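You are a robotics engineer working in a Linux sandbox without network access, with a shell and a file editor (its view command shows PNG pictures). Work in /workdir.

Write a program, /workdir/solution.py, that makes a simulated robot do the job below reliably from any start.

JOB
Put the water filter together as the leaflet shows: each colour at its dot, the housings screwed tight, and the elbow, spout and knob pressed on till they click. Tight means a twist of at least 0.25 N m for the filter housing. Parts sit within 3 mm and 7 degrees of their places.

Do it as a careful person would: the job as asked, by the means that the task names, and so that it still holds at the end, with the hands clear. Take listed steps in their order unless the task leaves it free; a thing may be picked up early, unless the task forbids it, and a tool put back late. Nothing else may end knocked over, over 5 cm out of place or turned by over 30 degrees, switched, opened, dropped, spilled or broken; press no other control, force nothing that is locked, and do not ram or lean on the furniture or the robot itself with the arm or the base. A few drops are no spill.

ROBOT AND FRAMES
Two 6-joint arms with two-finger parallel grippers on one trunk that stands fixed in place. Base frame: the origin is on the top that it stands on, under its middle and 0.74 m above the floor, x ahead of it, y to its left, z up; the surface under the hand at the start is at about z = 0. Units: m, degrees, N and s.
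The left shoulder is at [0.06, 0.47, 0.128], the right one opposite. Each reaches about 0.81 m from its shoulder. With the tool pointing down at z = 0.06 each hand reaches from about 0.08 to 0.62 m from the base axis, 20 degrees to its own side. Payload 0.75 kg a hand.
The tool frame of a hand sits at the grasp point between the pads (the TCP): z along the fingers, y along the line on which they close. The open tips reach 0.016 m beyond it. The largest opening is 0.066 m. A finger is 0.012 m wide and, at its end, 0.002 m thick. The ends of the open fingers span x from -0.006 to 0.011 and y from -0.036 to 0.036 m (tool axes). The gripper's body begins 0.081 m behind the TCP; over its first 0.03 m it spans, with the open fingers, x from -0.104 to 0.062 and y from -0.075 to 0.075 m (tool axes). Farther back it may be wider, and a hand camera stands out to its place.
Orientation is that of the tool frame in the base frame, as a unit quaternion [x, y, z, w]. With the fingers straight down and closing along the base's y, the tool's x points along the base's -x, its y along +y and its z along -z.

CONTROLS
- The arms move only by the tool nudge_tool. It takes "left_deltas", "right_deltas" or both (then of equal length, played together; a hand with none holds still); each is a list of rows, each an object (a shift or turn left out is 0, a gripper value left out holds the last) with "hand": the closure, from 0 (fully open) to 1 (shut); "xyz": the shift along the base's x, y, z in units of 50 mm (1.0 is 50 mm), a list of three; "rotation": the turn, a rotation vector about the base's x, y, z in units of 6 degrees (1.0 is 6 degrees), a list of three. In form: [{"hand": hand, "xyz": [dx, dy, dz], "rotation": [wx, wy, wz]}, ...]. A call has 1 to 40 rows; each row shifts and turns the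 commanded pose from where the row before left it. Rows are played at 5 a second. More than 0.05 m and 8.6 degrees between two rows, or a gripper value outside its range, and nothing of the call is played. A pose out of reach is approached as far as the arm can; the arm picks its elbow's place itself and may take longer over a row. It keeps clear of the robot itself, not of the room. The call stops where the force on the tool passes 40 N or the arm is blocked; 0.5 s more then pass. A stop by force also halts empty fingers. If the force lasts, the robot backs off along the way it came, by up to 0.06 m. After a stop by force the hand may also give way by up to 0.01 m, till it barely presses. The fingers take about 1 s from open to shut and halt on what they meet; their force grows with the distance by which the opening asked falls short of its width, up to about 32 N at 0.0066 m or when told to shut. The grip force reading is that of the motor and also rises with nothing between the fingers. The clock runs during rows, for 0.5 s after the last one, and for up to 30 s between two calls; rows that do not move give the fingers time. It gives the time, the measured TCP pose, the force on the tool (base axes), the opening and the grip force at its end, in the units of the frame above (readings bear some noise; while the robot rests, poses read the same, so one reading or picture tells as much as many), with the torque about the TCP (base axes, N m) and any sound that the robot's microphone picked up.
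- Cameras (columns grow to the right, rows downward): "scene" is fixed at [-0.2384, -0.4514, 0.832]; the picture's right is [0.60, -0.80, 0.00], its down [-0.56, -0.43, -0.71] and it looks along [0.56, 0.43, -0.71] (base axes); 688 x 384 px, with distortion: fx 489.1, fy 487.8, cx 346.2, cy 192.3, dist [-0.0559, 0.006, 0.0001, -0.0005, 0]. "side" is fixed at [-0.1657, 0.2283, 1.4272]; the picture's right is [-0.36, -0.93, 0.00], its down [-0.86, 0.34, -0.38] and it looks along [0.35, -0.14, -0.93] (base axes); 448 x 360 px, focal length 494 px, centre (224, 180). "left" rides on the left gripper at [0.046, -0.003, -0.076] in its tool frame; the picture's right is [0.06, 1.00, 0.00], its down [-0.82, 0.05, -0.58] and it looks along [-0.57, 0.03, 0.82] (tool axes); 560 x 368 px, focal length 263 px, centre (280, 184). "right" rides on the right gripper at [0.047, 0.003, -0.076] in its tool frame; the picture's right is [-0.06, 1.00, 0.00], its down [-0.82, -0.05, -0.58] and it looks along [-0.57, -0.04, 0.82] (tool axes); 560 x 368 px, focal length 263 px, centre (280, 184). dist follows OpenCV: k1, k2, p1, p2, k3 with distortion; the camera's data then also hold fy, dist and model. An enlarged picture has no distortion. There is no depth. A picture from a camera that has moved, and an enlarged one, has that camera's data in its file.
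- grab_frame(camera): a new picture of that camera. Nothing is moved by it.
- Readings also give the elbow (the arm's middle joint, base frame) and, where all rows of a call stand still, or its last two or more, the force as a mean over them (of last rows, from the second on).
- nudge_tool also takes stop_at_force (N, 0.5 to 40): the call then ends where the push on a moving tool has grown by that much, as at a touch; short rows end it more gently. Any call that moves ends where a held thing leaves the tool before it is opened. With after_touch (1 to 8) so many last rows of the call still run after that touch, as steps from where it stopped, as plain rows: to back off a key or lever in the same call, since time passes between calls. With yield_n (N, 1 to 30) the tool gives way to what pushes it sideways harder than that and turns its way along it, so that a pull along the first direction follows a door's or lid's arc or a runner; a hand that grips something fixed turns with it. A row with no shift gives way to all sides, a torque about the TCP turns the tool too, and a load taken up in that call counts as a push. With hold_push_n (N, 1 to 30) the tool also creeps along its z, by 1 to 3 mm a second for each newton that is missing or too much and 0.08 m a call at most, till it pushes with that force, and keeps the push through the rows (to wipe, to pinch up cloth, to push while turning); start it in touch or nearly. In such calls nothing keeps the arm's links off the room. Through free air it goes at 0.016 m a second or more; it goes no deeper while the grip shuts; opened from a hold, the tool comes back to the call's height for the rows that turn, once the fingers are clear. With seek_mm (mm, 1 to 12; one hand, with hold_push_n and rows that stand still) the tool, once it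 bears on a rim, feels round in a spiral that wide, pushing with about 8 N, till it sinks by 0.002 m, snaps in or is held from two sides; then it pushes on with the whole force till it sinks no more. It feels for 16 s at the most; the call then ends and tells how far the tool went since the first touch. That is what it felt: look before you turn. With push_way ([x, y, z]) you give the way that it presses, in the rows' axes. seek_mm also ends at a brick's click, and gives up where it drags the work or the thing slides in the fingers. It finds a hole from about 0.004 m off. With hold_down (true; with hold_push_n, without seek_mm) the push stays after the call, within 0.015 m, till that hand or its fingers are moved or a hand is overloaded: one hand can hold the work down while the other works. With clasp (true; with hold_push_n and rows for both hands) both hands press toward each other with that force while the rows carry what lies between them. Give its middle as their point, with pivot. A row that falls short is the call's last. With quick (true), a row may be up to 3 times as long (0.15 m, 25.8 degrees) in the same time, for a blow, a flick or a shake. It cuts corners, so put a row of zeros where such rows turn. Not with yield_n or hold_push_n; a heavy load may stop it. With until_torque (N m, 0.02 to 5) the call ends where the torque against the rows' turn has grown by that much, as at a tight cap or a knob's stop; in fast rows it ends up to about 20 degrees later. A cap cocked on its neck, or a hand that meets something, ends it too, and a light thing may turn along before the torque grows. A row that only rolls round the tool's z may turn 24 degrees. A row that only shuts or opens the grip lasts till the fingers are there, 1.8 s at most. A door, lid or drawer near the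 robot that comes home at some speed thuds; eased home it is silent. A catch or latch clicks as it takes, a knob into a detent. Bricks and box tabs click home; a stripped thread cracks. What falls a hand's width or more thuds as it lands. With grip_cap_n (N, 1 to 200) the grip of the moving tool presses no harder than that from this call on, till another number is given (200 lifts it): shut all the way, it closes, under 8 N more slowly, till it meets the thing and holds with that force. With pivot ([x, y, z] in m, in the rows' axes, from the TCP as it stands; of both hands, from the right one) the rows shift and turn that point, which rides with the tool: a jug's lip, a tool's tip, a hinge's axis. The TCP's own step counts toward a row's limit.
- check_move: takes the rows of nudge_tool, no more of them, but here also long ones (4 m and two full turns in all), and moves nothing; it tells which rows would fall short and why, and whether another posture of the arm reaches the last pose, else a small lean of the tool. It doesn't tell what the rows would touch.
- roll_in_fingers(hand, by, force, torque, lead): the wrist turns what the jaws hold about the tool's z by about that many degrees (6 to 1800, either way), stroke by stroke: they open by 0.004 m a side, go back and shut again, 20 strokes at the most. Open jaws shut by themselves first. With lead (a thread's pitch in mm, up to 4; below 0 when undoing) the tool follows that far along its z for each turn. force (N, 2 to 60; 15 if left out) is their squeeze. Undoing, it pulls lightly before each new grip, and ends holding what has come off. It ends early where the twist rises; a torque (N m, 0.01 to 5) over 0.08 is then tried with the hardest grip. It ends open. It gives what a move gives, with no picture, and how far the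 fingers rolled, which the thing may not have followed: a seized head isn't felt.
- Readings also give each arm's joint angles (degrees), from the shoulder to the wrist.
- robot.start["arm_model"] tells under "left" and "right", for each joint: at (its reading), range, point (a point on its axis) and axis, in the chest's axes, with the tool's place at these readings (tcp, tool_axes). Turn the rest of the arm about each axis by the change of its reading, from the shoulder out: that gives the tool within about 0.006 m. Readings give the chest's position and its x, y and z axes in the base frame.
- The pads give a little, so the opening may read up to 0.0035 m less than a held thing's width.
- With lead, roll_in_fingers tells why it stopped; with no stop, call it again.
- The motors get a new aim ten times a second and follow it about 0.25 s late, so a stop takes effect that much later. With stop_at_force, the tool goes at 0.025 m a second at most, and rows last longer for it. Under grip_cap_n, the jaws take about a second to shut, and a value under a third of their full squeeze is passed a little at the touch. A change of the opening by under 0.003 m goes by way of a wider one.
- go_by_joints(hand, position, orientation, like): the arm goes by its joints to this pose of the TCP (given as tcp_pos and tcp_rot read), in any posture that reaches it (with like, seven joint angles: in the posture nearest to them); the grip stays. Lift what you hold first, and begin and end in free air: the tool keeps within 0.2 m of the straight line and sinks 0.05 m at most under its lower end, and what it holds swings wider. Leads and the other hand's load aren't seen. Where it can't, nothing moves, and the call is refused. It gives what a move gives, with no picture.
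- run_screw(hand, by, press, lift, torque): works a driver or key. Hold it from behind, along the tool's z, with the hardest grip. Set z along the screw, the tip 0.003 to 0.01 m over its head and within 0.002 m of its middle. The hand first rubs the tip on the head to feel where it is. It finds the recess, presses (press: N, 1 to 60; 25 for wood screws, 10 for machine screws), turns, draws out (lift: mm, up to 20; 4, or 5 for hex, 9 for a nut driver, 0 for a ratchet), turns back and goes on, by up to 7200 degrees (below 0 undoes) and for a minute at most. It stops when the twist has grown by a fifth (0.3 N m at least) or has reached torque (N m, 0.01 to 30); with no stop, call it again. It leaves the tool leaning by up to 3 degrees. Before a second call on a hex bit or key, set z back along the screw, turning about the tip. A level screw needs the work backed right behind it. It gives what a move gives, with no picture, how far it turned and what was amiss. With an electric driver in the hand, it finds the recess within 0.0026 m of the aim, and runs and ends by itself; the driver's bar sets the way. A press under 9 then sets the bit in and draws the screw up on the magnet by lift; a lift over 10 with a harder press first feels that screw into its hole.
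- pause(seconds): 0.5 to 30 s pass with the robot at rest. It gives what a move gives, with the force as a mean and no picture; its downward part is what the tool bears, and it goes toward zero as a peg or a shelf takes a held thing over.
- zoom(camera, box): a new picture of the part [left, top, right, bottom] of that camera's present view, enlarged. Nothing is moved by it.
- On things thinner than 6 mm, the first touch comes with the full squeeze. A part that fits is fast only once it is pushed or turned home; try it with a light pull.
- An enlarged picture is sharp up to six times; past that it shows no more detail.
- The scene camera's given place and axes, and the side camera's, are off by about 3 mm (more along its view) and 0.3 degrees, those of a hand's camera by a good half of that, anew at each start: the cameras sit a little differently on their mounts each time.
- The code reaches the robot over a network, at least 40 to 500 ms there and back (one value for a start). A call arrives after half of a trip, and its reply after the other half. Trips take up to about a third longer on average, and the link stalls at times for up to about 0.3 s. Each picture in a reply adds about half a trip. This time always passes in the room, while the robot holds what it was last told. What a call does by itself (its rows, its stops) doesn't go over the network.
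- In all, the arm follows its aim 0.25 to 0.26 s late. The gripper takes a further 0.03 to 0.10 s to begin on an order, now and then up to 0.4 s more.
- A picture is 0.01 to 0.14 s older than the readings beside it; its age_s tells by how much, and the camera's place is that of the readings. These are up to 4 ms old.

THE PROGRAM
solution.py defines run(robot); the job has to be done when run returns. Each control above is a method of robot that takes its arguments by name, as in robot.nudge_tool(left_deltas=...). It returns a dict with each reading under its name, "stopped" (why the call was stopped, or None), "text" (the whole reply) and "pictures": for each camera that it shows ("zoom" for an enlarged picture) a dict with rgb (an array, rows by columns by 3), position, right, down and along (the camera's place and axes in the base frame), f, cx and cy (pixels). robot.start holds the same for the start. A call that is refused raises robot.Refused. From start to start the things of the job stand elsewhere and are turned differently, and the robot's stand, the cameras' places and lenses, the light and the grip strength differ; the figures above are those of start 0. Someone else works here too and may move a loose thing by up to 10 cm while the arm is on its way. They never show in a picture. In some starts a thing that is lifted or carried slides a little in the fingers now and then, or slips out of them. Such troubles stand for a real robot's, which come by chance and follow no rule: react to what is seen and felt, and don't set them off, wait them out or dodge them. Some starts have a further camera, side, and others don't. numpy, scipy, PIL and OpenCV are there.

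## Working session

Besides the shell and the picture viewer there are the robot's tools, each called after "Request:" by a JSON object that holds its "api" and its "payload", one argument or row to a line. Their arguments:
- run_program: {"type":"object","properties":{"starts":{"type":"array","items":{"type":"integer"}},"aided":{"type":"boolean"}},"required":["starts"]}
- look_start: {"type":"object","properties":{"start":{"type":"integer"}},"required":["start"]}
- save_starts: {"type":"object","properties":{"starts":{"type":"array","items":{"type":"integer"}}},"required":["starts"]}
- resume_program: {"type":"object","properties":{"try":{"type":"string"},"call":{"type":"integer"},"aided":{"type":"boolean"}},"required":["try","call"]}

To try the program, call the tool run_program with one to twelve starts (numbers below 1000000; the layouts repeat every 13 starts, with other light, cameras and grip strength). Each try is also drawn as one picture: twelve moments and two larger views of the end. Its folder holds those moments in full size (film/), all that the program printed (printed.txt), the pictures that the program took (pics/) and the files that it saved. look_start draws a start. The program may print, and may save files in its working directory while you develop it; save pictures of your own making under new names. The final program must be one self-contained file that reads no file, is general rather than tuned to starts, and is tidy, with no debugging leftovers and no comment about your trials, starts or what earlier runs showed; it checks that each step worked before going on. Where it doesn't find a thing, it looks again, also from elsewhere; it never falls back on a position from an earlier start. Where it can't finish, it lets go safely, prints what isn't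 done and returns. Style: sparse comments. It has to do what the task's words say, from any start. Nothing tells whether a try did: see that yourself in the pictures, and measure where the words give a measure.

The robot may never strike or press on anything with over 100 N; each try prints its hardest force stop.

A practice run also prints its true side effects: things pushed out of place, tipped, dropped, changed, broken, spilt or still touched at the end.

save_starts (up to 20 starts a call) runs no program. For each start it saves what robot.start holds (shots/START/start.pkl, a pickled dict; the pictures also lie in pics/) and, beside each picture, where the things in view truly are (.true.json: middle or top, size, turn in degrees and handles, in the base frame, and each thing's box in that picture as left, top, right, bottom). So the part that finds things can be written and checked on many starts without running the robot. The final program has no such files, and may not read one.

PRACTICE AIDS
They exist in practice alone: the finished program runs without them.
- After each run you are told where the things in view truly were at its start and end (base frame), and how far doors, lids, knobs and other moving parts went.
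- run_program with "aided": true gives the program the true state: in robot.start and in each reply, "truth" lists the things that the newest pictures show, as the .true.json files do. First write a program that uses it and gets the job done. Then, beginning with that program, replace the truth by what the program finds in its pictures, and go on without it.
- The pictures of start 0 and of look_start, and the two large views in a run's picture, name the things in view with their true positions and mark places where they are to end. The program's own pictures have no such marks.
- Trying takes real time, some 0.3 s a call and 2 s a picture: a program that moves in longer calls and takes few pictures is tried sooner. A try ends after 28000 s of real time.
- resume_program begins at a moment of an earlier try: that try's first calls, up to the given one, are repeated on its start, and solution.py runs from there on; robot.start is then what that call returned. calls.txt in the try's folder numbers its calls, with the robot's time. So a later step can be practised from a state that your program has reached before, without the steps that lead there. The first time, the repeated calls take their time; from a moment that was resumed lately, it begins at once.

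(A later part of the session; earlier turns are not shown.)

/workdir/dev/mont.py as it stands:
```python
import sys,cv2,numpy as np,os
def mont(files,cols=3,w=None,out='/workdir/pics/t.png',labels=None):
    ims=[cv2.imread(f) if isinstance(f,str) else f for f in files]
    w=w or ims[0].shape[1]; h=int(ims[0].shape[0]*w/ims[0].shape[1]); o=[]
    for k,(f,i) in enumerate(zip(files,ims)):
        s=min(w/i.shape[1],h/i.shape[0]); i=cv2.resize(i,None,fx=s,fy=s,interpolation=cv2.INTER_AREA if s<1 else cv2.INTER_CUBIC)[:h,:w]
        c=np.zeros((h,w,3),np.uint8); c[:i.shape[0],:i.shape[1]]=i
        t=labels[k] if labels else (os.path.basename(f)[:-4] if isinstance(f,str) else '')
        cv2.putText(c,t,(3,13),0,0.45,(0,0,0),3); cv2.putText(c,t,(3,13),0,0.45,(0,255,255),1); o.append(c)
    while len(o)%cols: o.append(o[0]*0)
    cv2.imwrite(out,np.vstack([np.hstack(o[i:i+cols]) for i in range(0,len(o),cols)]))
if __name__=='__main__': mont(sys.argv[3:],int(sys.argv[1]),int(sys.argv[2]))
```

Request:
{"api": "run_program", "payload": {
  "starts": [52,53,54,55,56,57,58,59,60,61,62,63]
}}

```text
start 52: the program ran to its end; ended at 1583 s after 1223 calls; force stops 0; side effects: none; picture: runs/042_start52/film.png
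truly, at the start (base frame, m): filter base middle [0.405, 0.015, 0.043], turned -90.0 degrees; housing seal middle [0.377, 0.299, 0.015], turned 159.0 degrees; cartridge washer middle [0.335, 0.467, 0.003], turned 40.0 degrees; sediment cartridge middle [0.512, 0.298, 0.043], turned -130.0 degrees; cartridge cap middle [0.211, 0.018, 0.016], turned 12.0 degrees; housing seal middle [0.292, 0.196, 0.015], turned -166.0 degrees; cartridge washer middle [0.525, 0.459, 0.003], turned -66.0 degrees; carbon cartridge middle [0.176, 0.379, 0.031], turned 154.0 degrees; cartridge cap middle [0.288, -0.26, 0.018], turned -107.0 degrees; housing seal middle [0.192, 0.489, 0.003], turned -14.0 degrees; cartridge washer middle [0.211, 0.216, 0.012], turned -1.0 degrees; mineral cartridge middle [0.419, 0.209, 0.043], turned 82.0 degrees; cartridge cap middle [0.432, -0.336, 0.018], turned -39.0 degrees; flow limiter middle [0.441, -0.141, 0.021], turned 100.0 degrees; check valve middle [0.312, -0.049, 0.021], turned -138.0 degrees; filter housing middle [0.367, -0.219, 0.057], turned 108.0 degrees
truly, at the end (base frame, m): filter base middle [0.405, 0.015, 0.043], turned -90.0 degrees; housing seal middle [0.435, 0.1, 0.04], turned 146.0 degrees; cartridge washer middle [0.434, 0.015, 0.054], turned -39.0 degrees; sediment cartridge middle [0.435, 0.1, 0.088], turned -160.0 degrees; cartridge cap middle [0.435, 0.099, 0.118], turned -109.0 degrees; housing seal middle [0.435, 0.014, 0.04], turned -167.0 degrees; cartridge washer middle [0.435, 0.099, 0.054], turned -110.0 degrees; carbon cartridge middle [0.434, 0.014, 0.088], turned -40.0 degrees; cartridge cap middle [0.434, -0.07, 0.118], turned -18.0 degrees; housing seal middle [0.434, -0.07, 0.04], turned 131.0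 degrees; cartridge washer middle [0.434, -0.071, 0.054], turned 92.0 degrees; mineral cartridge middle [0.434, -0.071, 0.088], turned 98.0 degrees; cartridge cap middle [0.434, 0.015, 0.118], turned -42.0 degrees; filter housing middle [0.435, 0.1, 0.087], turned 144.0 degrees; filter housing middle [0.435, 0.015, 0.087], turned -96.0 degrees; filter housing middle [0.434, -0.07, 0.087], turned -161.0 degrees
Trouble: the washer does not go in.
The filter is put together.

start 53: the program ran to its end; ended at 1622 s after 1102 calls; force stops 0; side effects: none; picture: runs/042_start53/film.png
truly, at the start (base frame, m): filter base middle [0.405, 0.015, 0.043], turned -90.0 degrees; housing seal middle [0.157, 0.114, 0.003], turned 165.0 degrees; cartridge washer middle [0.493, 0.211, 0.015], turned 81.0 degrees; sediment cartridge middle [0.502, 0.307, 0.043], turned -86.0 degrees; cartridge cap middle [0.122, -0.162, 0.006], turned 111.0 degrees; housing seal middle [0.261, 0.208, 0.015], turned -63.0 degrees; cartridge washer middle [0.416, 0.292, 0.015], turned -12.0 degrees; carbon cartridge middle [0.43, 0.396, 0.043], turned -85.0 degrees; cartridge cap middle [0.346, -0.473, 0.006], turned 174.0 degrees; housing seal middle [0.274, 0.11, 0.015], turned -153.0 degrees; cartridge washer middle [0.102, 0.226, 0.003], turned 176.0 degrees; mineral cartridge middle [0.17, 0.209, 0.031], turned -23.0 degrees; cartridge cap middle [0.529, -0.349, 0.013], turned 129.0 degrees; flow limiter middle [0.202, -0.027, 0.009], turned -26.0 degrees; check valve middle [0.235, -0.239, 0.021], turned -54.0 degrees; filter housing middle [0.45, -0.175, 0.057], turned -90.0 degrees
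truly, at the end (base frame, m): filter base middle [0.402, 0.013, 0.043], turned -92.0 degrees; housing seal middle [0.432, 0.013, 0.04], turned 177.0 degrees; cartridge washer middle [0.431, 0.012, 0.054], turned 65.0 degrees; sediment cartridge middle [0.435, 0.097, 0.088], turned -121.0 degrees; cartridge cap middle [0.434, 0.097, 0.118], turned 169.0 degrees; housing seal middle [0.429, -0.073, 0.04], turned -82.0 degrees; cartridge washer middle [0.435, 0.097, 0.054], turned -28.0 degrees; carbon cartridge middle [0.431, 0.012, 0.088], turned -121.0 degrees; cartridge cap middle [0.429, -0.072, 0.118], turned -130.0 degrees; housing seal middle [0.435, 0.097, 0.04], turned -140.0 degrees; cartridge washer middle [0.429, -0.073, 0.054], turned 128.0 degrees; mineral cartridge middle [0.428, -0.073, 0.088], turned -88.0 degrees; cartridge cap middle [0.431, 0.013, 0.118], turned -172.0 degrees; filter housing middle [0.432, 0.012, 0.087], turned -99.0 degrees; filter housing middle [0.435, 0.097, 0.087], turned -20.0 degrees; filter housing middle [0.429, -0.073, 0.087], turned -74.0 degrees
Trouble: the seal is not where it was.
The filter is put together.

start 54: the program ran to its end; ended at 1594 s after 1090 calls; force stops 0; side effects: none; picture: runs/042_start54/film.png
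truly, at the start (base frame, m): filter base middle [0.388, 0.036, 0.043], turned -95.0 degrees; housing seal middle [0.413, 0.385, 0.015], turned -175.0 degrees; cartridge washer middle [0.083, 0.054, 0.003], turned 156.0 degrees; sediment cartridge middle [0.382, 0.221, 0.043], turned 101.0 degrees; cartridge cap middle [0.149, -0.063, 0.013], turned -21.0 degrees; housing seal middle [0.04, 0.314, 0.003], turned 167.0 degrees; cartridge washer middle [0.274, 0.145, 0.015], turned 22.0 degrees; carbon cartridge middle [0.463, 0.318, 0.043], turned 96.0 degrees; cartridge cap middle [0.232, -0.441, 0.006], turned -150.0 degrees; housing seal middle [0.201, 0.278, 0.015], turned 4.0 degrees; cartridge washer middle [0.209, 0.36, 0.015], turned 121.0 degrees; mineral cartridge middle [0.258, 0.442, 0.031], turned 89.0 degrees; cartridge cap middle [0.159, -0.337, 0.015], turned -155.0 degrees; flow limiter middle [0.277, -0.071, 0.021], turned -144.0 degrees; check valve middle [0.371, -0.143, 0.021], turned -82.0 degrees; filter housing middle [0.264, -0.186, 0.057], turned 18.0 degrees
truly, at the end (base frame, m): filter base middle [0.383, 0.034, 0.043], turned -97.0 degrees; housing seal middle [0.424, 0.115, 0.04], turned 177.0 degrees; cartridge washer middle [0.402, -0.054, 0.054], turned 162.0 degrees; sediment cartridge middle [0.423, 0.115, 0.088], turned 86.0 degrees; cartridge cap middle [0.424, 0.114, 0.118], turned 101.0 degrees; housing seal middle [0.402, -0.053, 0.04], turned 11.0 degrees; cartridge washer middle [0.423, 0.114, 0.054], turned 28.0 degrees; carbon cartridge middle [0.413, 0.031, 0.088], turned 59.0 degrees; cartridge cap middle [0.412, 0.031, 0.118], turned 126.0 degrees; housing seal middle [0.413, 0.031, 0.04], turned 8.0 degrees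; cartridge washer middle [0.413, 0.031, 0.054], turned 160.0 degrees; mineral cartridge middle [0.402, -0.054, 0.088], turned -37.0 degrees; cartridge cap middle [0.402, -0.053, 0.118], turned 48.0 degrees; filter housing middle [0.423, 0.115, 0.087], turned 48.0 degrees; filter housing middle [0.413, 0.03, 0.087], turned 52.0 degrees; filter housing middle [0.402, -0.054, 0.087], turned 97.0 degrees
The filter is put together.

start 55: the program ran to its end; ended at 1682 s after 1170 calls; force stops 0; side effects: none; picture: runs/042_start55/film.png
truly, at the start (base frame, m): filter base middle [0.405, 0.015, 0.043], turned -90.0 degrees; housing seal middle [0.249, 0.204, 0.015], turned 147.0 degrees; cartridge washer middle [0.335, 0.492, 0.003], turned 30.0 degrees; sediment cartridge middle [0.249, 0.299, 0.043], turned -38.0 degrees; cartridge cap middle [0.23, -0.167, 0.018], turned -179.0 degrees; housing seal middle [0.2, 0.11, 0.01], turned -152.0 degrees; cartridge washer middle [0.339, 0.271, 0.015], turned -102.0 degrees; carbon cartridge middle [0.495, 0.473, 0.018], turned -180.0 degrees; cartridge cap middle [0.562, -0.43, 0.006], turned -150.0 degrees; housing seal middle [0.194, 0.379, 0.009], turned 49.0 degrees; cartridge washer middle [0.571, 0.282, 0.003], turned -88.0 degrees; mineral cartridge middle [0.541, 0.366, 0.031], turned -170.0 degrees; cartridge cap middle [0.275, -0.383, 0.018], turned 150.0 degrees; flow limiter middle [0.499, 0.232, 0.021], turned -5.0 degrees; check valve middle [0.231, -0.289, 0.021], turned 53.0 degrees; filter housing middle [0.45, -0.175, 0.057], turned -90.0 degrees
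truly, at the end (base frame, m): filter base middle [0.405, 0.016, 0.043], turned -90.0 degrees; housing seal middle [0.435, 0.101, 0.04], turned 147.0 degrees; cartridge washer middle [0.435, -0.069, 0.054], turned -11.0 degrees; sediment cartridge middle [0.435, 0.101, 0.088], turned -43.0 degrees; cartridge cap middle [0.434, 0.101, 0.118], turned -150.0 degrees; housing seal middle [0.435, 0.016, 0.04], turned 168.0 degrees; cartridge washer middle [0.434, 0.101, 0.054], turned -100.0 degrees; carbon cartridge middle [0.435, 0.016, 0.088], turned -30.0 degrees; cartridge cap middle [0.434, 0.016, 0.118], turned -76.0 degrees; housing seal middle [0.435, -0.069, 0.04], turned 58.0 degrees; cartridge washer middle [0.435, 0.016, 0.054], turned -120.0 degrees; mineral cartridge middle [0.435, -0.069, 0.088], turned 115.0 degrees; cartridge cap middle [0.436, -0.068, 0.118], turned -179.0 degrees; filter housing middle [0.435, 0.016, 0.087], turned -66.0 degrees; filter housing middle [0.435, 0.101, 0.087], turned -23.0 degrees; filter housing middle [0.435, -0.069, 0.087], turned -67.0 degrees
Trouble: the sediment cartridge is not where it was.
The filter is put together.

start 56: the program ran to its end; ended at 1560 s after 1151 calls; force stops 0; side effects: none; picture: runs/042_start56/film.png
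truly, at the start (base frame, m): filter base middle [0.355, 0.015, 0.043], turned -90.0 degrees; housing seal middle [0.157, 0.081, 0.012], turned -7.0 degrees; cartridge washer middle [0.39, 0.285, 0.015], turned 82.0 degrees; sediment cartridge middle [0.338, 0.348, 0.043], turned 134.0 degrees; cartridge cap middle [0.151, -0.345, 0.013], turned 169.0 degrees; housing seal middle [0.156, 0.297, 0.011], turned 43.0 degrees; cartridge washer middle [0.544, 0.262, 0.003], turned -139.0 degrees; carbon cartridge middle [0.109, 0.16, 0.018], turned -89.0 degrees; cartridge cap middle [0.159, -0.084, 0.015], turned 177.0 degrees; housing seal middle [0.251, 0.434, 0.01], turned 3.0 degrees; cartridge washer middle [0.316, 0.425, 0.01], turned 147.0 degrees; mineral cartridge middle [0.476, 0.468, 0.018], turned -12.0 degrees; cartridge cap middle [0.576, -0.27, 0.006], turned -87.0 degrees; flow limiter middle [0.243, -0.014, 0.021], turned -16.0 degrees; filter housing middle [0.4, -0.175, 0.057], turned -90.0 degrees; filter housing middle [0.395, -0.346, 0.057], turned 129.0 degrees
truly, at the end (base frame, m): filter base middle [0.353, 0.013, 0.043], turned -91.0 degrees; housing seal middle [0.384, 0.013, 0.04], turned 119.0 degrees; cartridge washer middle [0.385, 0.098, 0.054], turned 65.0 degrees; sediment cartridge middle [0.385, 0.098, 0.088], turned 120.0 degrees; cartridge cap middle [0.382, -0.072, 0.118], turned 177.0 degrees; housing seal middle [0.382, -0.073, 0.04], turned 177.0 degrees; cartridge washer middle [0.382, -0.072, 0.054], turned -9.0 degrees; carbon cartridge middle [0.383, 0.013, 0.088], turned 60.0 degrees; cartridge cap middle [0.384, 0.098, 0.118], turned -61.0 degrees; housing seal middle [0.385, 0.098, 0.04], turned -140.0 degrees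; cartridge washer middle [0.383, 0.012, 0.054], turned -4.0 degrees; mineral cartridge middle [0.382, -0.072, 0.088], turned -100.0 degrees; cartridge cap middle [0.383, 0.013, 0.118], turned -176.0 degrees; filter housing middle [0.383, 0.013, 0.087], turned -84.0 degrees; filter housing middle [0.385, 0.098, 0.087], turned -164.0 degrees; filter housing middle [0.382, -0.072, 0.087], turned -110.0 degrees
Trouble: the washer is not where it was.
The filter is put together.

start 57: the program ran to its end; ended at 1378 s after 1135 calls; force stops 0; side effects: none; picture: runs/042_start57/film.png
truly, at the start (base frame, m): filter base middle [0.405, 0.015, 0.043], turned -90.0 degrees; housing seal middle [0.421, 0.411, 0.015], turned -74.0 degrees; cartridge washer middle [0.27, 0.14, 0.015], turned -25.0 degrees; sediment cartridge middle [0.46, 0.32, 0.043], turned -90.0 degrees; cartridge cap middle [0.17, -0.09, 0.006], turned -130.0 degrees; cartridge washer middle [0.263, 0.225, 0.015], turned -105.0 degrees; carbon cartridge middle [0.437, 0.22, 0.043], turned -116.0 degrees; cartridge cap middle [0.21, -0.197, 0.016], turned -42.0 degrees; housing seal middle [0.286, 0.466, 0.003], turned 117.0 degrees; cartridge washer middle [0.51, 0.285, 0.015], turned -70.0 degrees; mineral cartridge middle [0.532, 0.424, 0.031], turned -26.0 degrees; cartridge cap middle [0.389, -0.471, 0.006], turned 51.0 degrees; filter housing middle [0.437, -0.178, 0.057], turned 5.0 degrees; filter housing middle [0.575, -0.287, 0.027], turned -92.0 degrees; filter housing middle [0.489, -0.466, 0.027], turned 180.0 degrees; inlet elbow middle [0.306, -0.164, 0.031], turned -92.0 degrees
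truly, at the end (base frame, m): filter base middle [0.407, 0.018, 0.043], turned -93.0 degrees; housing seal middle [0.441, 0.102, 0.04], turned -105.0 degrees; cartridge washer middle [0.441, 0.101, 0.054], turned -15.0 degrees; sediment cartridge middle [0.441, 0.101, 0.088], turned -123.0 degrees; cartridge cap middle [0.441, 0.101, 0.118], turned -102.0 degrees; housing seal middle [0.433, -0.068, 0.04], turned -27.0 degrees; cartridge washer middle [0.438, 0.017, 0.054], turned -106.0 degrees; carbon cartridge middle [0.437, 0.017, 0.088], turned -135.0 degrees; cartridge cap middle [0.434, -0.068, 0.118], turned -178.0 degrees; housing seal middle [0.437, 0.017, 0.04], turned 54.0 degrees; cartridge washer middle [0.433, -0.069, 0.054], turned 180.0 degrees; mineral cartridge middle [0.434, -0.068, 0.088], turned -118.0 degrees; filter housing middle [0.437, 0.017, 0.087], turned -21.0 degrees; filter housing middle [0.433, -0.068, 0.087], turned 39.0 degrees; filter housing middle [0.441, 0.101, 0.087], turned 103.0 degrees; inlet elbow middle [0.369, 0.13, 0.057], turned -92.0 degrees
The filter is put together.

start 58: the program ran to its end; ended at 1467 s after 1279 calls; force stops 3, the hardest at 56 N; side effects: none; picture: runs/042_start58/film.png
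truly, at the start (base frame, m): filter base middle [0.355, 0.015, 0.043], turned -90.0 degrees; housing seal middle [0.1, 0.147, 0.003], turned 152.0 degrees; cartridge washer middle [0.183, 0.469, 0.003], turned -44.0 degrees; sediment cartridge middle [0.12, 0.349, 0.031], turned -134.0 degrees; cartridge cap middle [0.311, -0.234, 0.018], turned -139.0 degrees; housing seal middle [0.218, 0.024, 0.015], turned -7.0 degrees; cartridge washer middle [0.396, 0.299, 0.015], turned -117.0 degrees; carbon cartridge middle [0.515, 0.45, 0.018], turned 123.0 degrees; cartridge cap middle [0.215, -0.192, 0.018], turned -19.0 degrees; housing seal middle [0.244, 0.307, 0.015], turned -2.0 degrees; cartridge washer middle [0.249, 0.472, 0.003], turned -129.0 degrees; mineral cartridge middle [0.496, 0.343, 0.031], turned -83.0 degrees; cartridge cap middle [0.068, -0.273, 0.006], turned 134.0 degrees; flow limiter middle [0.257, 0.082, 0.021], turned -59.0 degrees; check valve middle [0.455, -0.076, 0.021], turned -92.0 degrees; filter housing middle [0.4, -0.175, 0.057], turned -90.0 degrees
truly, at the end (base frame, m): filter base middle [0.354, 0.015, 0.043], turned -90.0 degrees; housing seal middle [0.385, 0.099, 0.04], turned -168.0 degrees; cartridge washer middle [0.384, -0.071, 0.054], turned -171.0 degrees; sediment cartridge middle [0.385, 0.1, 0.088], turned -43.0 degrees; cartridge cap middle [0.383, 0.015, 0.118], turned -124.0 degrees; housing seal middle [0.384, 0.015, 0.04], turned 8.0 degrees; cartridge washer middle [0.385, 0.099, 0.054], turned -132.0 degrees; carbon cartridge middle [0.384, 0.015, 0.088], turned -164.0 degrees; cartridge cap middle [0.384, 0.099, 0.118], turned 52.0 degrees; housing seal middle [0.385, -0.071, 0.04], turned -69.0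 degrees; cartridge washer middle [0.384, 0.015, 0.054], turned 130.0 degrees; mineral cartridge middle [0.384, -0.07, 0.088], turned -140.0 degrees; cartridge cap middle [0.384, -0.07, 0.118], turned 71.0 degrees; filter housing middle [0.384, 0.015, 0.087], turned -86.0 degrees; filter housing middle [0.384, 0.1, 0.087], turned -36.0 degrees; filter housing middle [0.384, -0.07, 0.087], turned -93.0 degrees
Trouble: the right arm was stopped: stopped in row 8 (right hand): the force on the tool passed its limit at 56 N (the readings are from after the stop); the commanded pose is now the measured one.
Trouble: the right arm was stopped: stopped in row 8 (right hand): the force on the tool passed its limit at 46 N (the readings are from after the stop); the commanded pose is now the measured one.
Trouble: the right arm was stopped: stopped in row 8 (right hand): the force on the tool passed its limit at 46 N (the readings are from after the stop); the commanded pose is now the measured one.
Trouble: the housing is not where it was.
The filter is put together.

start 59: the program ran to its end; ended at 1535 s after 1156 calls; force stops 0; side effects: none; picture: runs/042_start59/film.png
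truly, at the start (base frame, m): filter base middle [0.384, 0.12, 0.043], turned -99.0 degrees; housing seal middle [0.248, 0.177, 0.015], turned -5.0 degrees; cartridge washer middle [0.157, -0.106, 0.003], turned 145.0 degrees; sediment cartridge middle [0.461, 0.374, 0.043], turned -176.0 degrees; cartridge cap middle [0.249, 0.069, 0.018], turned 160.0 degrees; housing seal middle [0.318, 0.469, 0.003], turned -10.0 degrees; cartridge washer middle [0.208, 0.407, 0.011], turned 40.0 degrees; carbon cartridge middle [0.491, 0.464, 0.031], turned -53.0 degrees; cartridge cap middle [0.374, -0.416, 0.006], turned 16.0 degrees; housing seal middle [0.52, 0.298, 0.013], turned 175.0 degrees; cartridge washer middle [0.607, 0.324, 0.003], turned 88.0 degrees; mineral cartridge middle [0.236, 0.329, 0.043], turned -33.0 degrees; cartridge cap middle [0.269, -0.238, 0.018], turned -107.0 degrees; flow limiter middle [0.311, 0.376, 0.021], turned 152.0 degrees; check valve middle [0.158, -0.224, 0.007], turned -56.0 degrees; filter housing middle [0.476, -0.175, 0.057], turned 93.0 degrees
truly, at the end (base frame, m): filter base middle [0.388, 0.12, 0.043], turned -103.0 degrees; housing seal middle [0.436, 0.197, 0.04], turned 13.0 degrees; cartridge washer middle [0.418, 0.113, 0.054], turned -165.0 degrees; sediment cartridge middle [0.436, 0.197, 0.088], turned 156.0 degrees; cartridge cap middle [0.435, 0.196, 0.118], turned 175.0 degrees; housing seal middle [0.418, 0.114, 0.04], turned -54.0 degrees; carbon cartridge middle [0.417, 0.114, 0.088], turned -98.0 degrees; cartridge cap middle [0.417, 0.114, 0.118], turned 70.0 degrees; housing seal middle [0.398, 0.031, 0.04], turned 132.0 degrees; cartridge washer middle [0.436, 0.196, 0.054], turned -14.0 degrees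; mineral cartridge middle [0.398, 0.031, 0.088], turned -1.0 degrees; cartridge cap middle [0.398, 0.031, 0.118], turned 0.0 degrees; flow limiter middle [0.368, 0.227, 0.054], turned 127.0 degrees; check valve middle [0.324, 0.032, 0.054], turned 124.0 degrees; filter housing middle [0.417, 0.114, 0.087], turned 161.0 degrees; filter housing middle [0.398, 0.031, 0.087], turned -65.0 degrees
Trouble: the right arm was stopped: stopped in row 13 (right hand): the held thing left the tool; the commanded pose is now the measured one.
The filter is put together.

start 60: the program ran to its end; ended at 1513 s after 1232 calls; force stops 0; side effects: none; picture: runs/042_start60/film.png
truly, at the start (base frame, m): filter base middle [0.405, 0.015, 0.043], turned -90.0 degrees; housing seal middle [0.451, 0.354, 0.015], turned 16.0 degrees; cartridge washer middle [0.508, 0.42, 0.012], turned -165.0 degrees; sediment cartridge middle [0.378, 0.221, 0.043], turned 37.0 degrees; cartridge cap middle [0.241, -0.341, 0.018], turned -149.0 degrees; housing seal middle [0.252, 0.138, 0.015], turned 162.0 degrees; cartridge washer middle [0.149, 0.279, 0.003], turned -12.0 degrees; carbon cartridge middle [0.509, 0.283, 0.043], turned 150.0 degrees; cartridge cap middle [0.377, -0.303, 0.018], turned 123.0 degrees; housing seal middle [0.305, 0.383, 0.015], turned 70.0 degrees; cartridge washer middle [0.341, 0.48, 0.003], turned -92.0 degrees; mineral cartridge middle [0.357, 0.296, 0.043], turned 71.0 degrees; cartridge cap middle [0.521, -0.343, 0.015], turned -32.0 degrees; flow limiter middle [0.266, 0.228, 0.021], turned -75.0 degrees; check valve middle [0.242, -0.059, 0.021], turned -65.0 degrees; filter housing middle [0.45, -0.175, 0.057], turned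 -90.0 degrees
truly, at the end (base frame, m): filter base middle [0.415, 0.019, 0.043], turned -93.0 degrees; housing seal middle [0.449, 0.102, 0.04], turned -16.0 degrees; cartridge washer middle [0.44, -0.067, 0.054], turned 1.0 degrees; sediment cartridge middle [0.449, 0.103, 0.088], turned 34.0 degrees; cartridge cap middle [0.449, 0.102, 0.118], turned -93.0 degrees; housing seal middle [0.446, 0.018, 0.04], turned 175.0 degrees; cartridge washer middle [0.444, 0.017, 0.054], turned 92.0 degrees; carbon cartridge middle [0.445, 0.018, 0.088], turned 132.0 degrees; cartridge cap middle [0.444, 0.017, 0.118], turned 105.0 degrees; housing seal middle [0.441, -0.067, 0.04], turned -9.0 degrees; cartridge washer middle [0.449, 0.103, 0.054], turned -138.0 degrees; mineral cartridge middle [0.44, -0.067, 0.088], turned 83.0 degrees; cartridge cap middle [0.44, -0.067, 0.118], turned 16.0 degrees; filter housing middle [0.449, 0.102, 0.087], turned -41.0 degrees; filter housing middle [0.445, 0.017, 0.087], turned -112.0 degrees; filter housing middle [0.44, -0.067, 0.087], turned -2.0 degrees
The filter is put together.

start 61: the program ran to its end; ended at 2084 s after 1300 calls; force stops 0; side effects: none; picture: runs/042_start61/film.png
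truly, at the start (base frame, m): filter base middle [0.405, 0.015, 0.043], turned -90.0 degrees; housing seal middle [0.432, 0.275, 0.015], turned 4.0 degrees; cartridge washer middle [0.145, -0.081, 0.003], turned -74.0 degrees; cartridge cap middle [0.292, -0.17, 0.018], turned 57.0 degrees; housing seal middle [0.135, 0.047, 0.003], turned 54.0 degrees; cartridge washer middle [0.126, 0.295, 0.003], turned -71.0 degrees; carbon cartridge middle [0.498, 0.213, 0.043], turned -75.0 degrees; cartridge cap middle [0.276, -0.058, 0.018], turned 149.0 degrees; housing seal middle [0.245, 0.455, 0.003], turned -92.0 degrees; mineral cartridge middle [0.19, 0.331, 0.031], turned 127.0 degrees; cartridge cap middle [0.42, -0.381, 0.018], turned 19.0 degrees; flow limiter middle [0.259, -0.236, 0.021], turned -31.0 degrees; filter housing middle [0.45, -0.175, 0.057], turned -90.0 degrees; filter housing middle [0.373, -0.284, 0.057], turned 161.0 degrees; filter housing middle [0.543, -0.419, 0.027], turned 41.0 degrees; inlet elbow middle [0.187, -0.227, 0.019], turned -138.0 degrees
truly, at the end (base frame, m): filter base middle [0.404, 0.018, 0.043], turned -88.0 degrees; housing seal middle [0.432, 0.104, 0.04], turned -8.0 degrees; cartridge washer middle [0.434, 0.019, 0.054], turned -45.0 degrees; sediment cartridge middle [0.431, 0.104, 0.088], turned -18.0 degrees; cartridge cap middle [0.433, 0.019, 0.118], turned 92.0 degrees; housing seal middle [0.434, 0.019, 0.04], turned 102.0 degrees; cartridge washer middle [0.436, -0.066, 0.054], turned -116.0 degrees; carbon cartridge middle [0.434, 0.019, 0.088], turned -88.0 degrees; cartridge cap middle [0.431, 0.103, 0.118], turned -180.0 degrees; housing seal middle [0.436, -0.066, 0.04], turned -136.0 degrees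; cartridge washer middle [0.431, 0.104, 0.054], turned -161.0 degrees; mineral cartridge middle [0.436, -0.066, 0.088], turned 54.0 degrees; cartridge cap middle [0.437, -0.065, 0.118], turned 10.0 degrees; filter housing middle [0.434, 0.019, 0.087], turned -65.0 degrees; filter housing middle [0.431, 0.104, 0.087], turned -160.0 degrees; filter housing middle [0.436, -0.066, 0.087], turned 73.0 degrees
Trouble: the knob does not go in.
Trouble: the knob is not where it was.
The filter is put together.

start 62: the program ran to its end; ended at 1709 s after 1127 calls; force stops 0; side effects: none; picture: runs/042_start62/film.png
truly, at the start (base frame, m): filter base middle [0.405, 0.015, 0.043], turned -90.0 degrees; housing seal middle [0.197, 0.149, 0.01], turned 0.0 degrees; cartridge washer middle [0.392, 0.322, 0.015], turned 77.0 degrees; sediment cartridge middle [0.428, 0.457, 0.031], turned 28.0 degrees; cartridge cap middle [0.23, 0.018, 0.018], turned -18.0 degrees; housing seal middle [0.308, 0.32, 0.015], turned -133.0 degrees; cartridge washer middle [0.628, 0.306, 0.003], turned -153.0 degrees; carbon cartridge middle [0.313, 0.451, 0.031], turned 142.0 degrees; cartridge cap middle [0.379, -0.466, 0.006], turned -80.0 degrees; housing seal middle [0.215, 0.404, 0.011], turned -147.0 degrees; cartridge washer middle [0.487, 0.3, 0.015], turned 149.0 degrees; mineral cartridge middle [0.495, 0.221, 0.043], turned 0.0 degrees; cartridge cap middle [0.334, -0.355, 0.018], turned -180.0 degrees; flow limiter middle [0.426, 0.186, 0.021], turned 86.0 degrees; check valve middle [0.349, -0.149, 0.021], turned -119.0 degrees; filter housing middle [0.45, -0.175, 0.057], turned -90.0 degrees
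truly, at the end (base frame, m): filter base middle [0.406, 0.016, 0.043], turned -89.0 degrees; housing seal middle [0.436, 0.017, 0.04], turned -39.0 degrees; cartridge washer middle [0.434, 0.101, 0.054], turned 61.0 degrees; sediment cartridge middle [0.434, 0.101, 0.088], turned -17.0 degrees; cartridge cap middle [0.434, 0.102, 0.118], turned 10.0 degrees; housing seal middle [0.434, 0.102, 0.04], turned -147.0 degrees; cartridge washer middle [0.438, -0.069, 0.054], turned 131.0 degrees; carbon cartridge middle [0.436, 0.016, 0.088], turned 98.0 degrees; housing seal middle [0.438, -0.069, 0.04], turned -114.0 degrees; cartridge washer middle [0.436, 0.017, 0.054], turned 119.0 degrees; mineral cartridge middle [0.438, -0.069, 0.088], turned -45.0 degrees; cartridge cap middle [0.436, 0.017, 0.118], turned 166.0 degrees; flow limiter middle [0.361, 0.115, 0.054], turned -79.0 degrees; filter housing middle [0.436, 0.016, 0.087], turned -110.0 degrees; filter housing middle [0.434, 0.101, 0.087], turned 1.0 degrees; filter housing middle [0.438, -0.069, 0.087], turned 85.0 degrees
Trouble: the housing is not where it was.
The filter is put together.

start 63: the program ran to its end; ended at 1692 s after 1234 calls; force stops 0; side effects: none; picture: runs/042_start63/film.png
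truly, at the start (base frame, m): filter base middle [0.405, 0.015, 0.043], turned -90.0 degrees; housing seal middle [0.235, 0.477, 0.003], turned 110.0 degrees; cartridge washer middle [0.216, -0.052, 0.015], turned 151.0 degrees; sediment cartridge middle [0.378, 0.213, 0.043], turned -180.0 degrees; cartridge cap middle [0.352, -0.252, 0.018], turned -58.0 degrees; housing seal middle [0.424, 0.314, 0.015], turned -77.0 degrees; cartridge washer middle [0.504, 0.218, 0.015], turned 175.0 degrees; carbon cartridge middle [0.446, 0.45, 0.031], turned 111.0 degrees; cartridge cap middle [0.442, -0.389, 0.016], turned 60.0 degrees; housing seal middle [0.533, 0.307, 0.01], turned -88.0 degrees; cartridge washer middle [0.129, 0.337, 0.003], turned 137.0 degrees; mineral cartridge middle [0.372, 0.408, 0.043], turned 29.0 degrees; cartridge cap middle [0.336, -0.332, 0.018], turned -102.0 degrees; flow limiter middle [0.194, 0.1, 0.009], turned 110.0 degrees; filter housing middle [0.45, -0.175, 0.057], turned -90.0 degrees; filter housing middle [0.505, -0.251, 0.057], turned 93.0 degrees
truly, at the end (base frame, m): filter base middle [0.409, 0.017, 0.043], turned -92.0 degrees; housing seal middle [0.437, -0.069, 0.04], turned 48.0 degrees; cartridge washer middle [0.442, 0.101, 0.054], turned 178.0 degrees; sediment cartridge middle [0.441, 0.101, 0.088], turned 163.0 degrees; cartridge cap middle [0.439, 0.017, 0.118], turned -134.0 degrees; housing seal middle [0.442, 0.101, 0.04], turned -109.0 degrees; cartridge washer middle [0.439, 0.016, 0.054], turned -169.0 degrees; carbon cartridge middle [0.439, 0.016, 0.088], turned 65.0 degrees; cartridge cap middle [0.437, -0.069, 0.118], turned -172.0 degrees; housing seal middle [0.44, 0.016, 0.04], turned -135.0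 degrees; cartridge washer middle [0.436, -0.069, 0.054], turned -169.0 degrees; mineral cartridge middle [0.437, -0.069, 0.088], turned -63.0 degrees; cartridge cap middle [0.442, 0.101, 0.118], turned -28.0 degrees; filter housing middle [0.442, 0.101, 0.087], turned -67.0 degrees; filter housing middle [0.439, 0.016, 0.087], turned 112.0 degrees; filter housing middle [0.437, -0.069, 0.087], turned 28.0 degrees
Trouble: the washer is not where it was.
The filter is put together.
```

```bash
cd /workdir; cd dev; python mont.py 3 620 $(for s in 52 53 54 55 56 57; do ls ../runs/042_start$s/film/11_*.png; done); cp ../pics/t.png ../pics/end_a.png; python mont.py 3 620 $(for s in 58 59 60 61 62 63; do ls ../runs/042_start$s/film/11_*.png; done); cp ../pics/t.png ../pics/end_b.png; ls ../runs/042_start58 ../runs/042_start58/film; ls ../runs/042_start58/pics | wc -l; head -5 ../runs/042_start58/calls.txt | cut -c1-300; grep -n -i 'force on the tool passed\|stopped' ../runs/042_start58/calls.txt | cut -c1-250 | head
```

```text
../runs/042_start58:
calls.txt
film
film.png
pics
printed.txt
solution.py

../runs/042_start58/film:
00_0s.png
01_31s.png
02_109s.png
03_157s.png
04_233s.png
05_332s.png
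06_514s.png
07_704s.png
08_870s.png
09_1018s.png
10_1257s.png
11_1467s.png
852
1 0.1 s grab_frame
2 0.2 s grab_frame
3 1.4 s go_by_joints
4 1.4 s grab_frame
5 2.2 s go_by_joints
```

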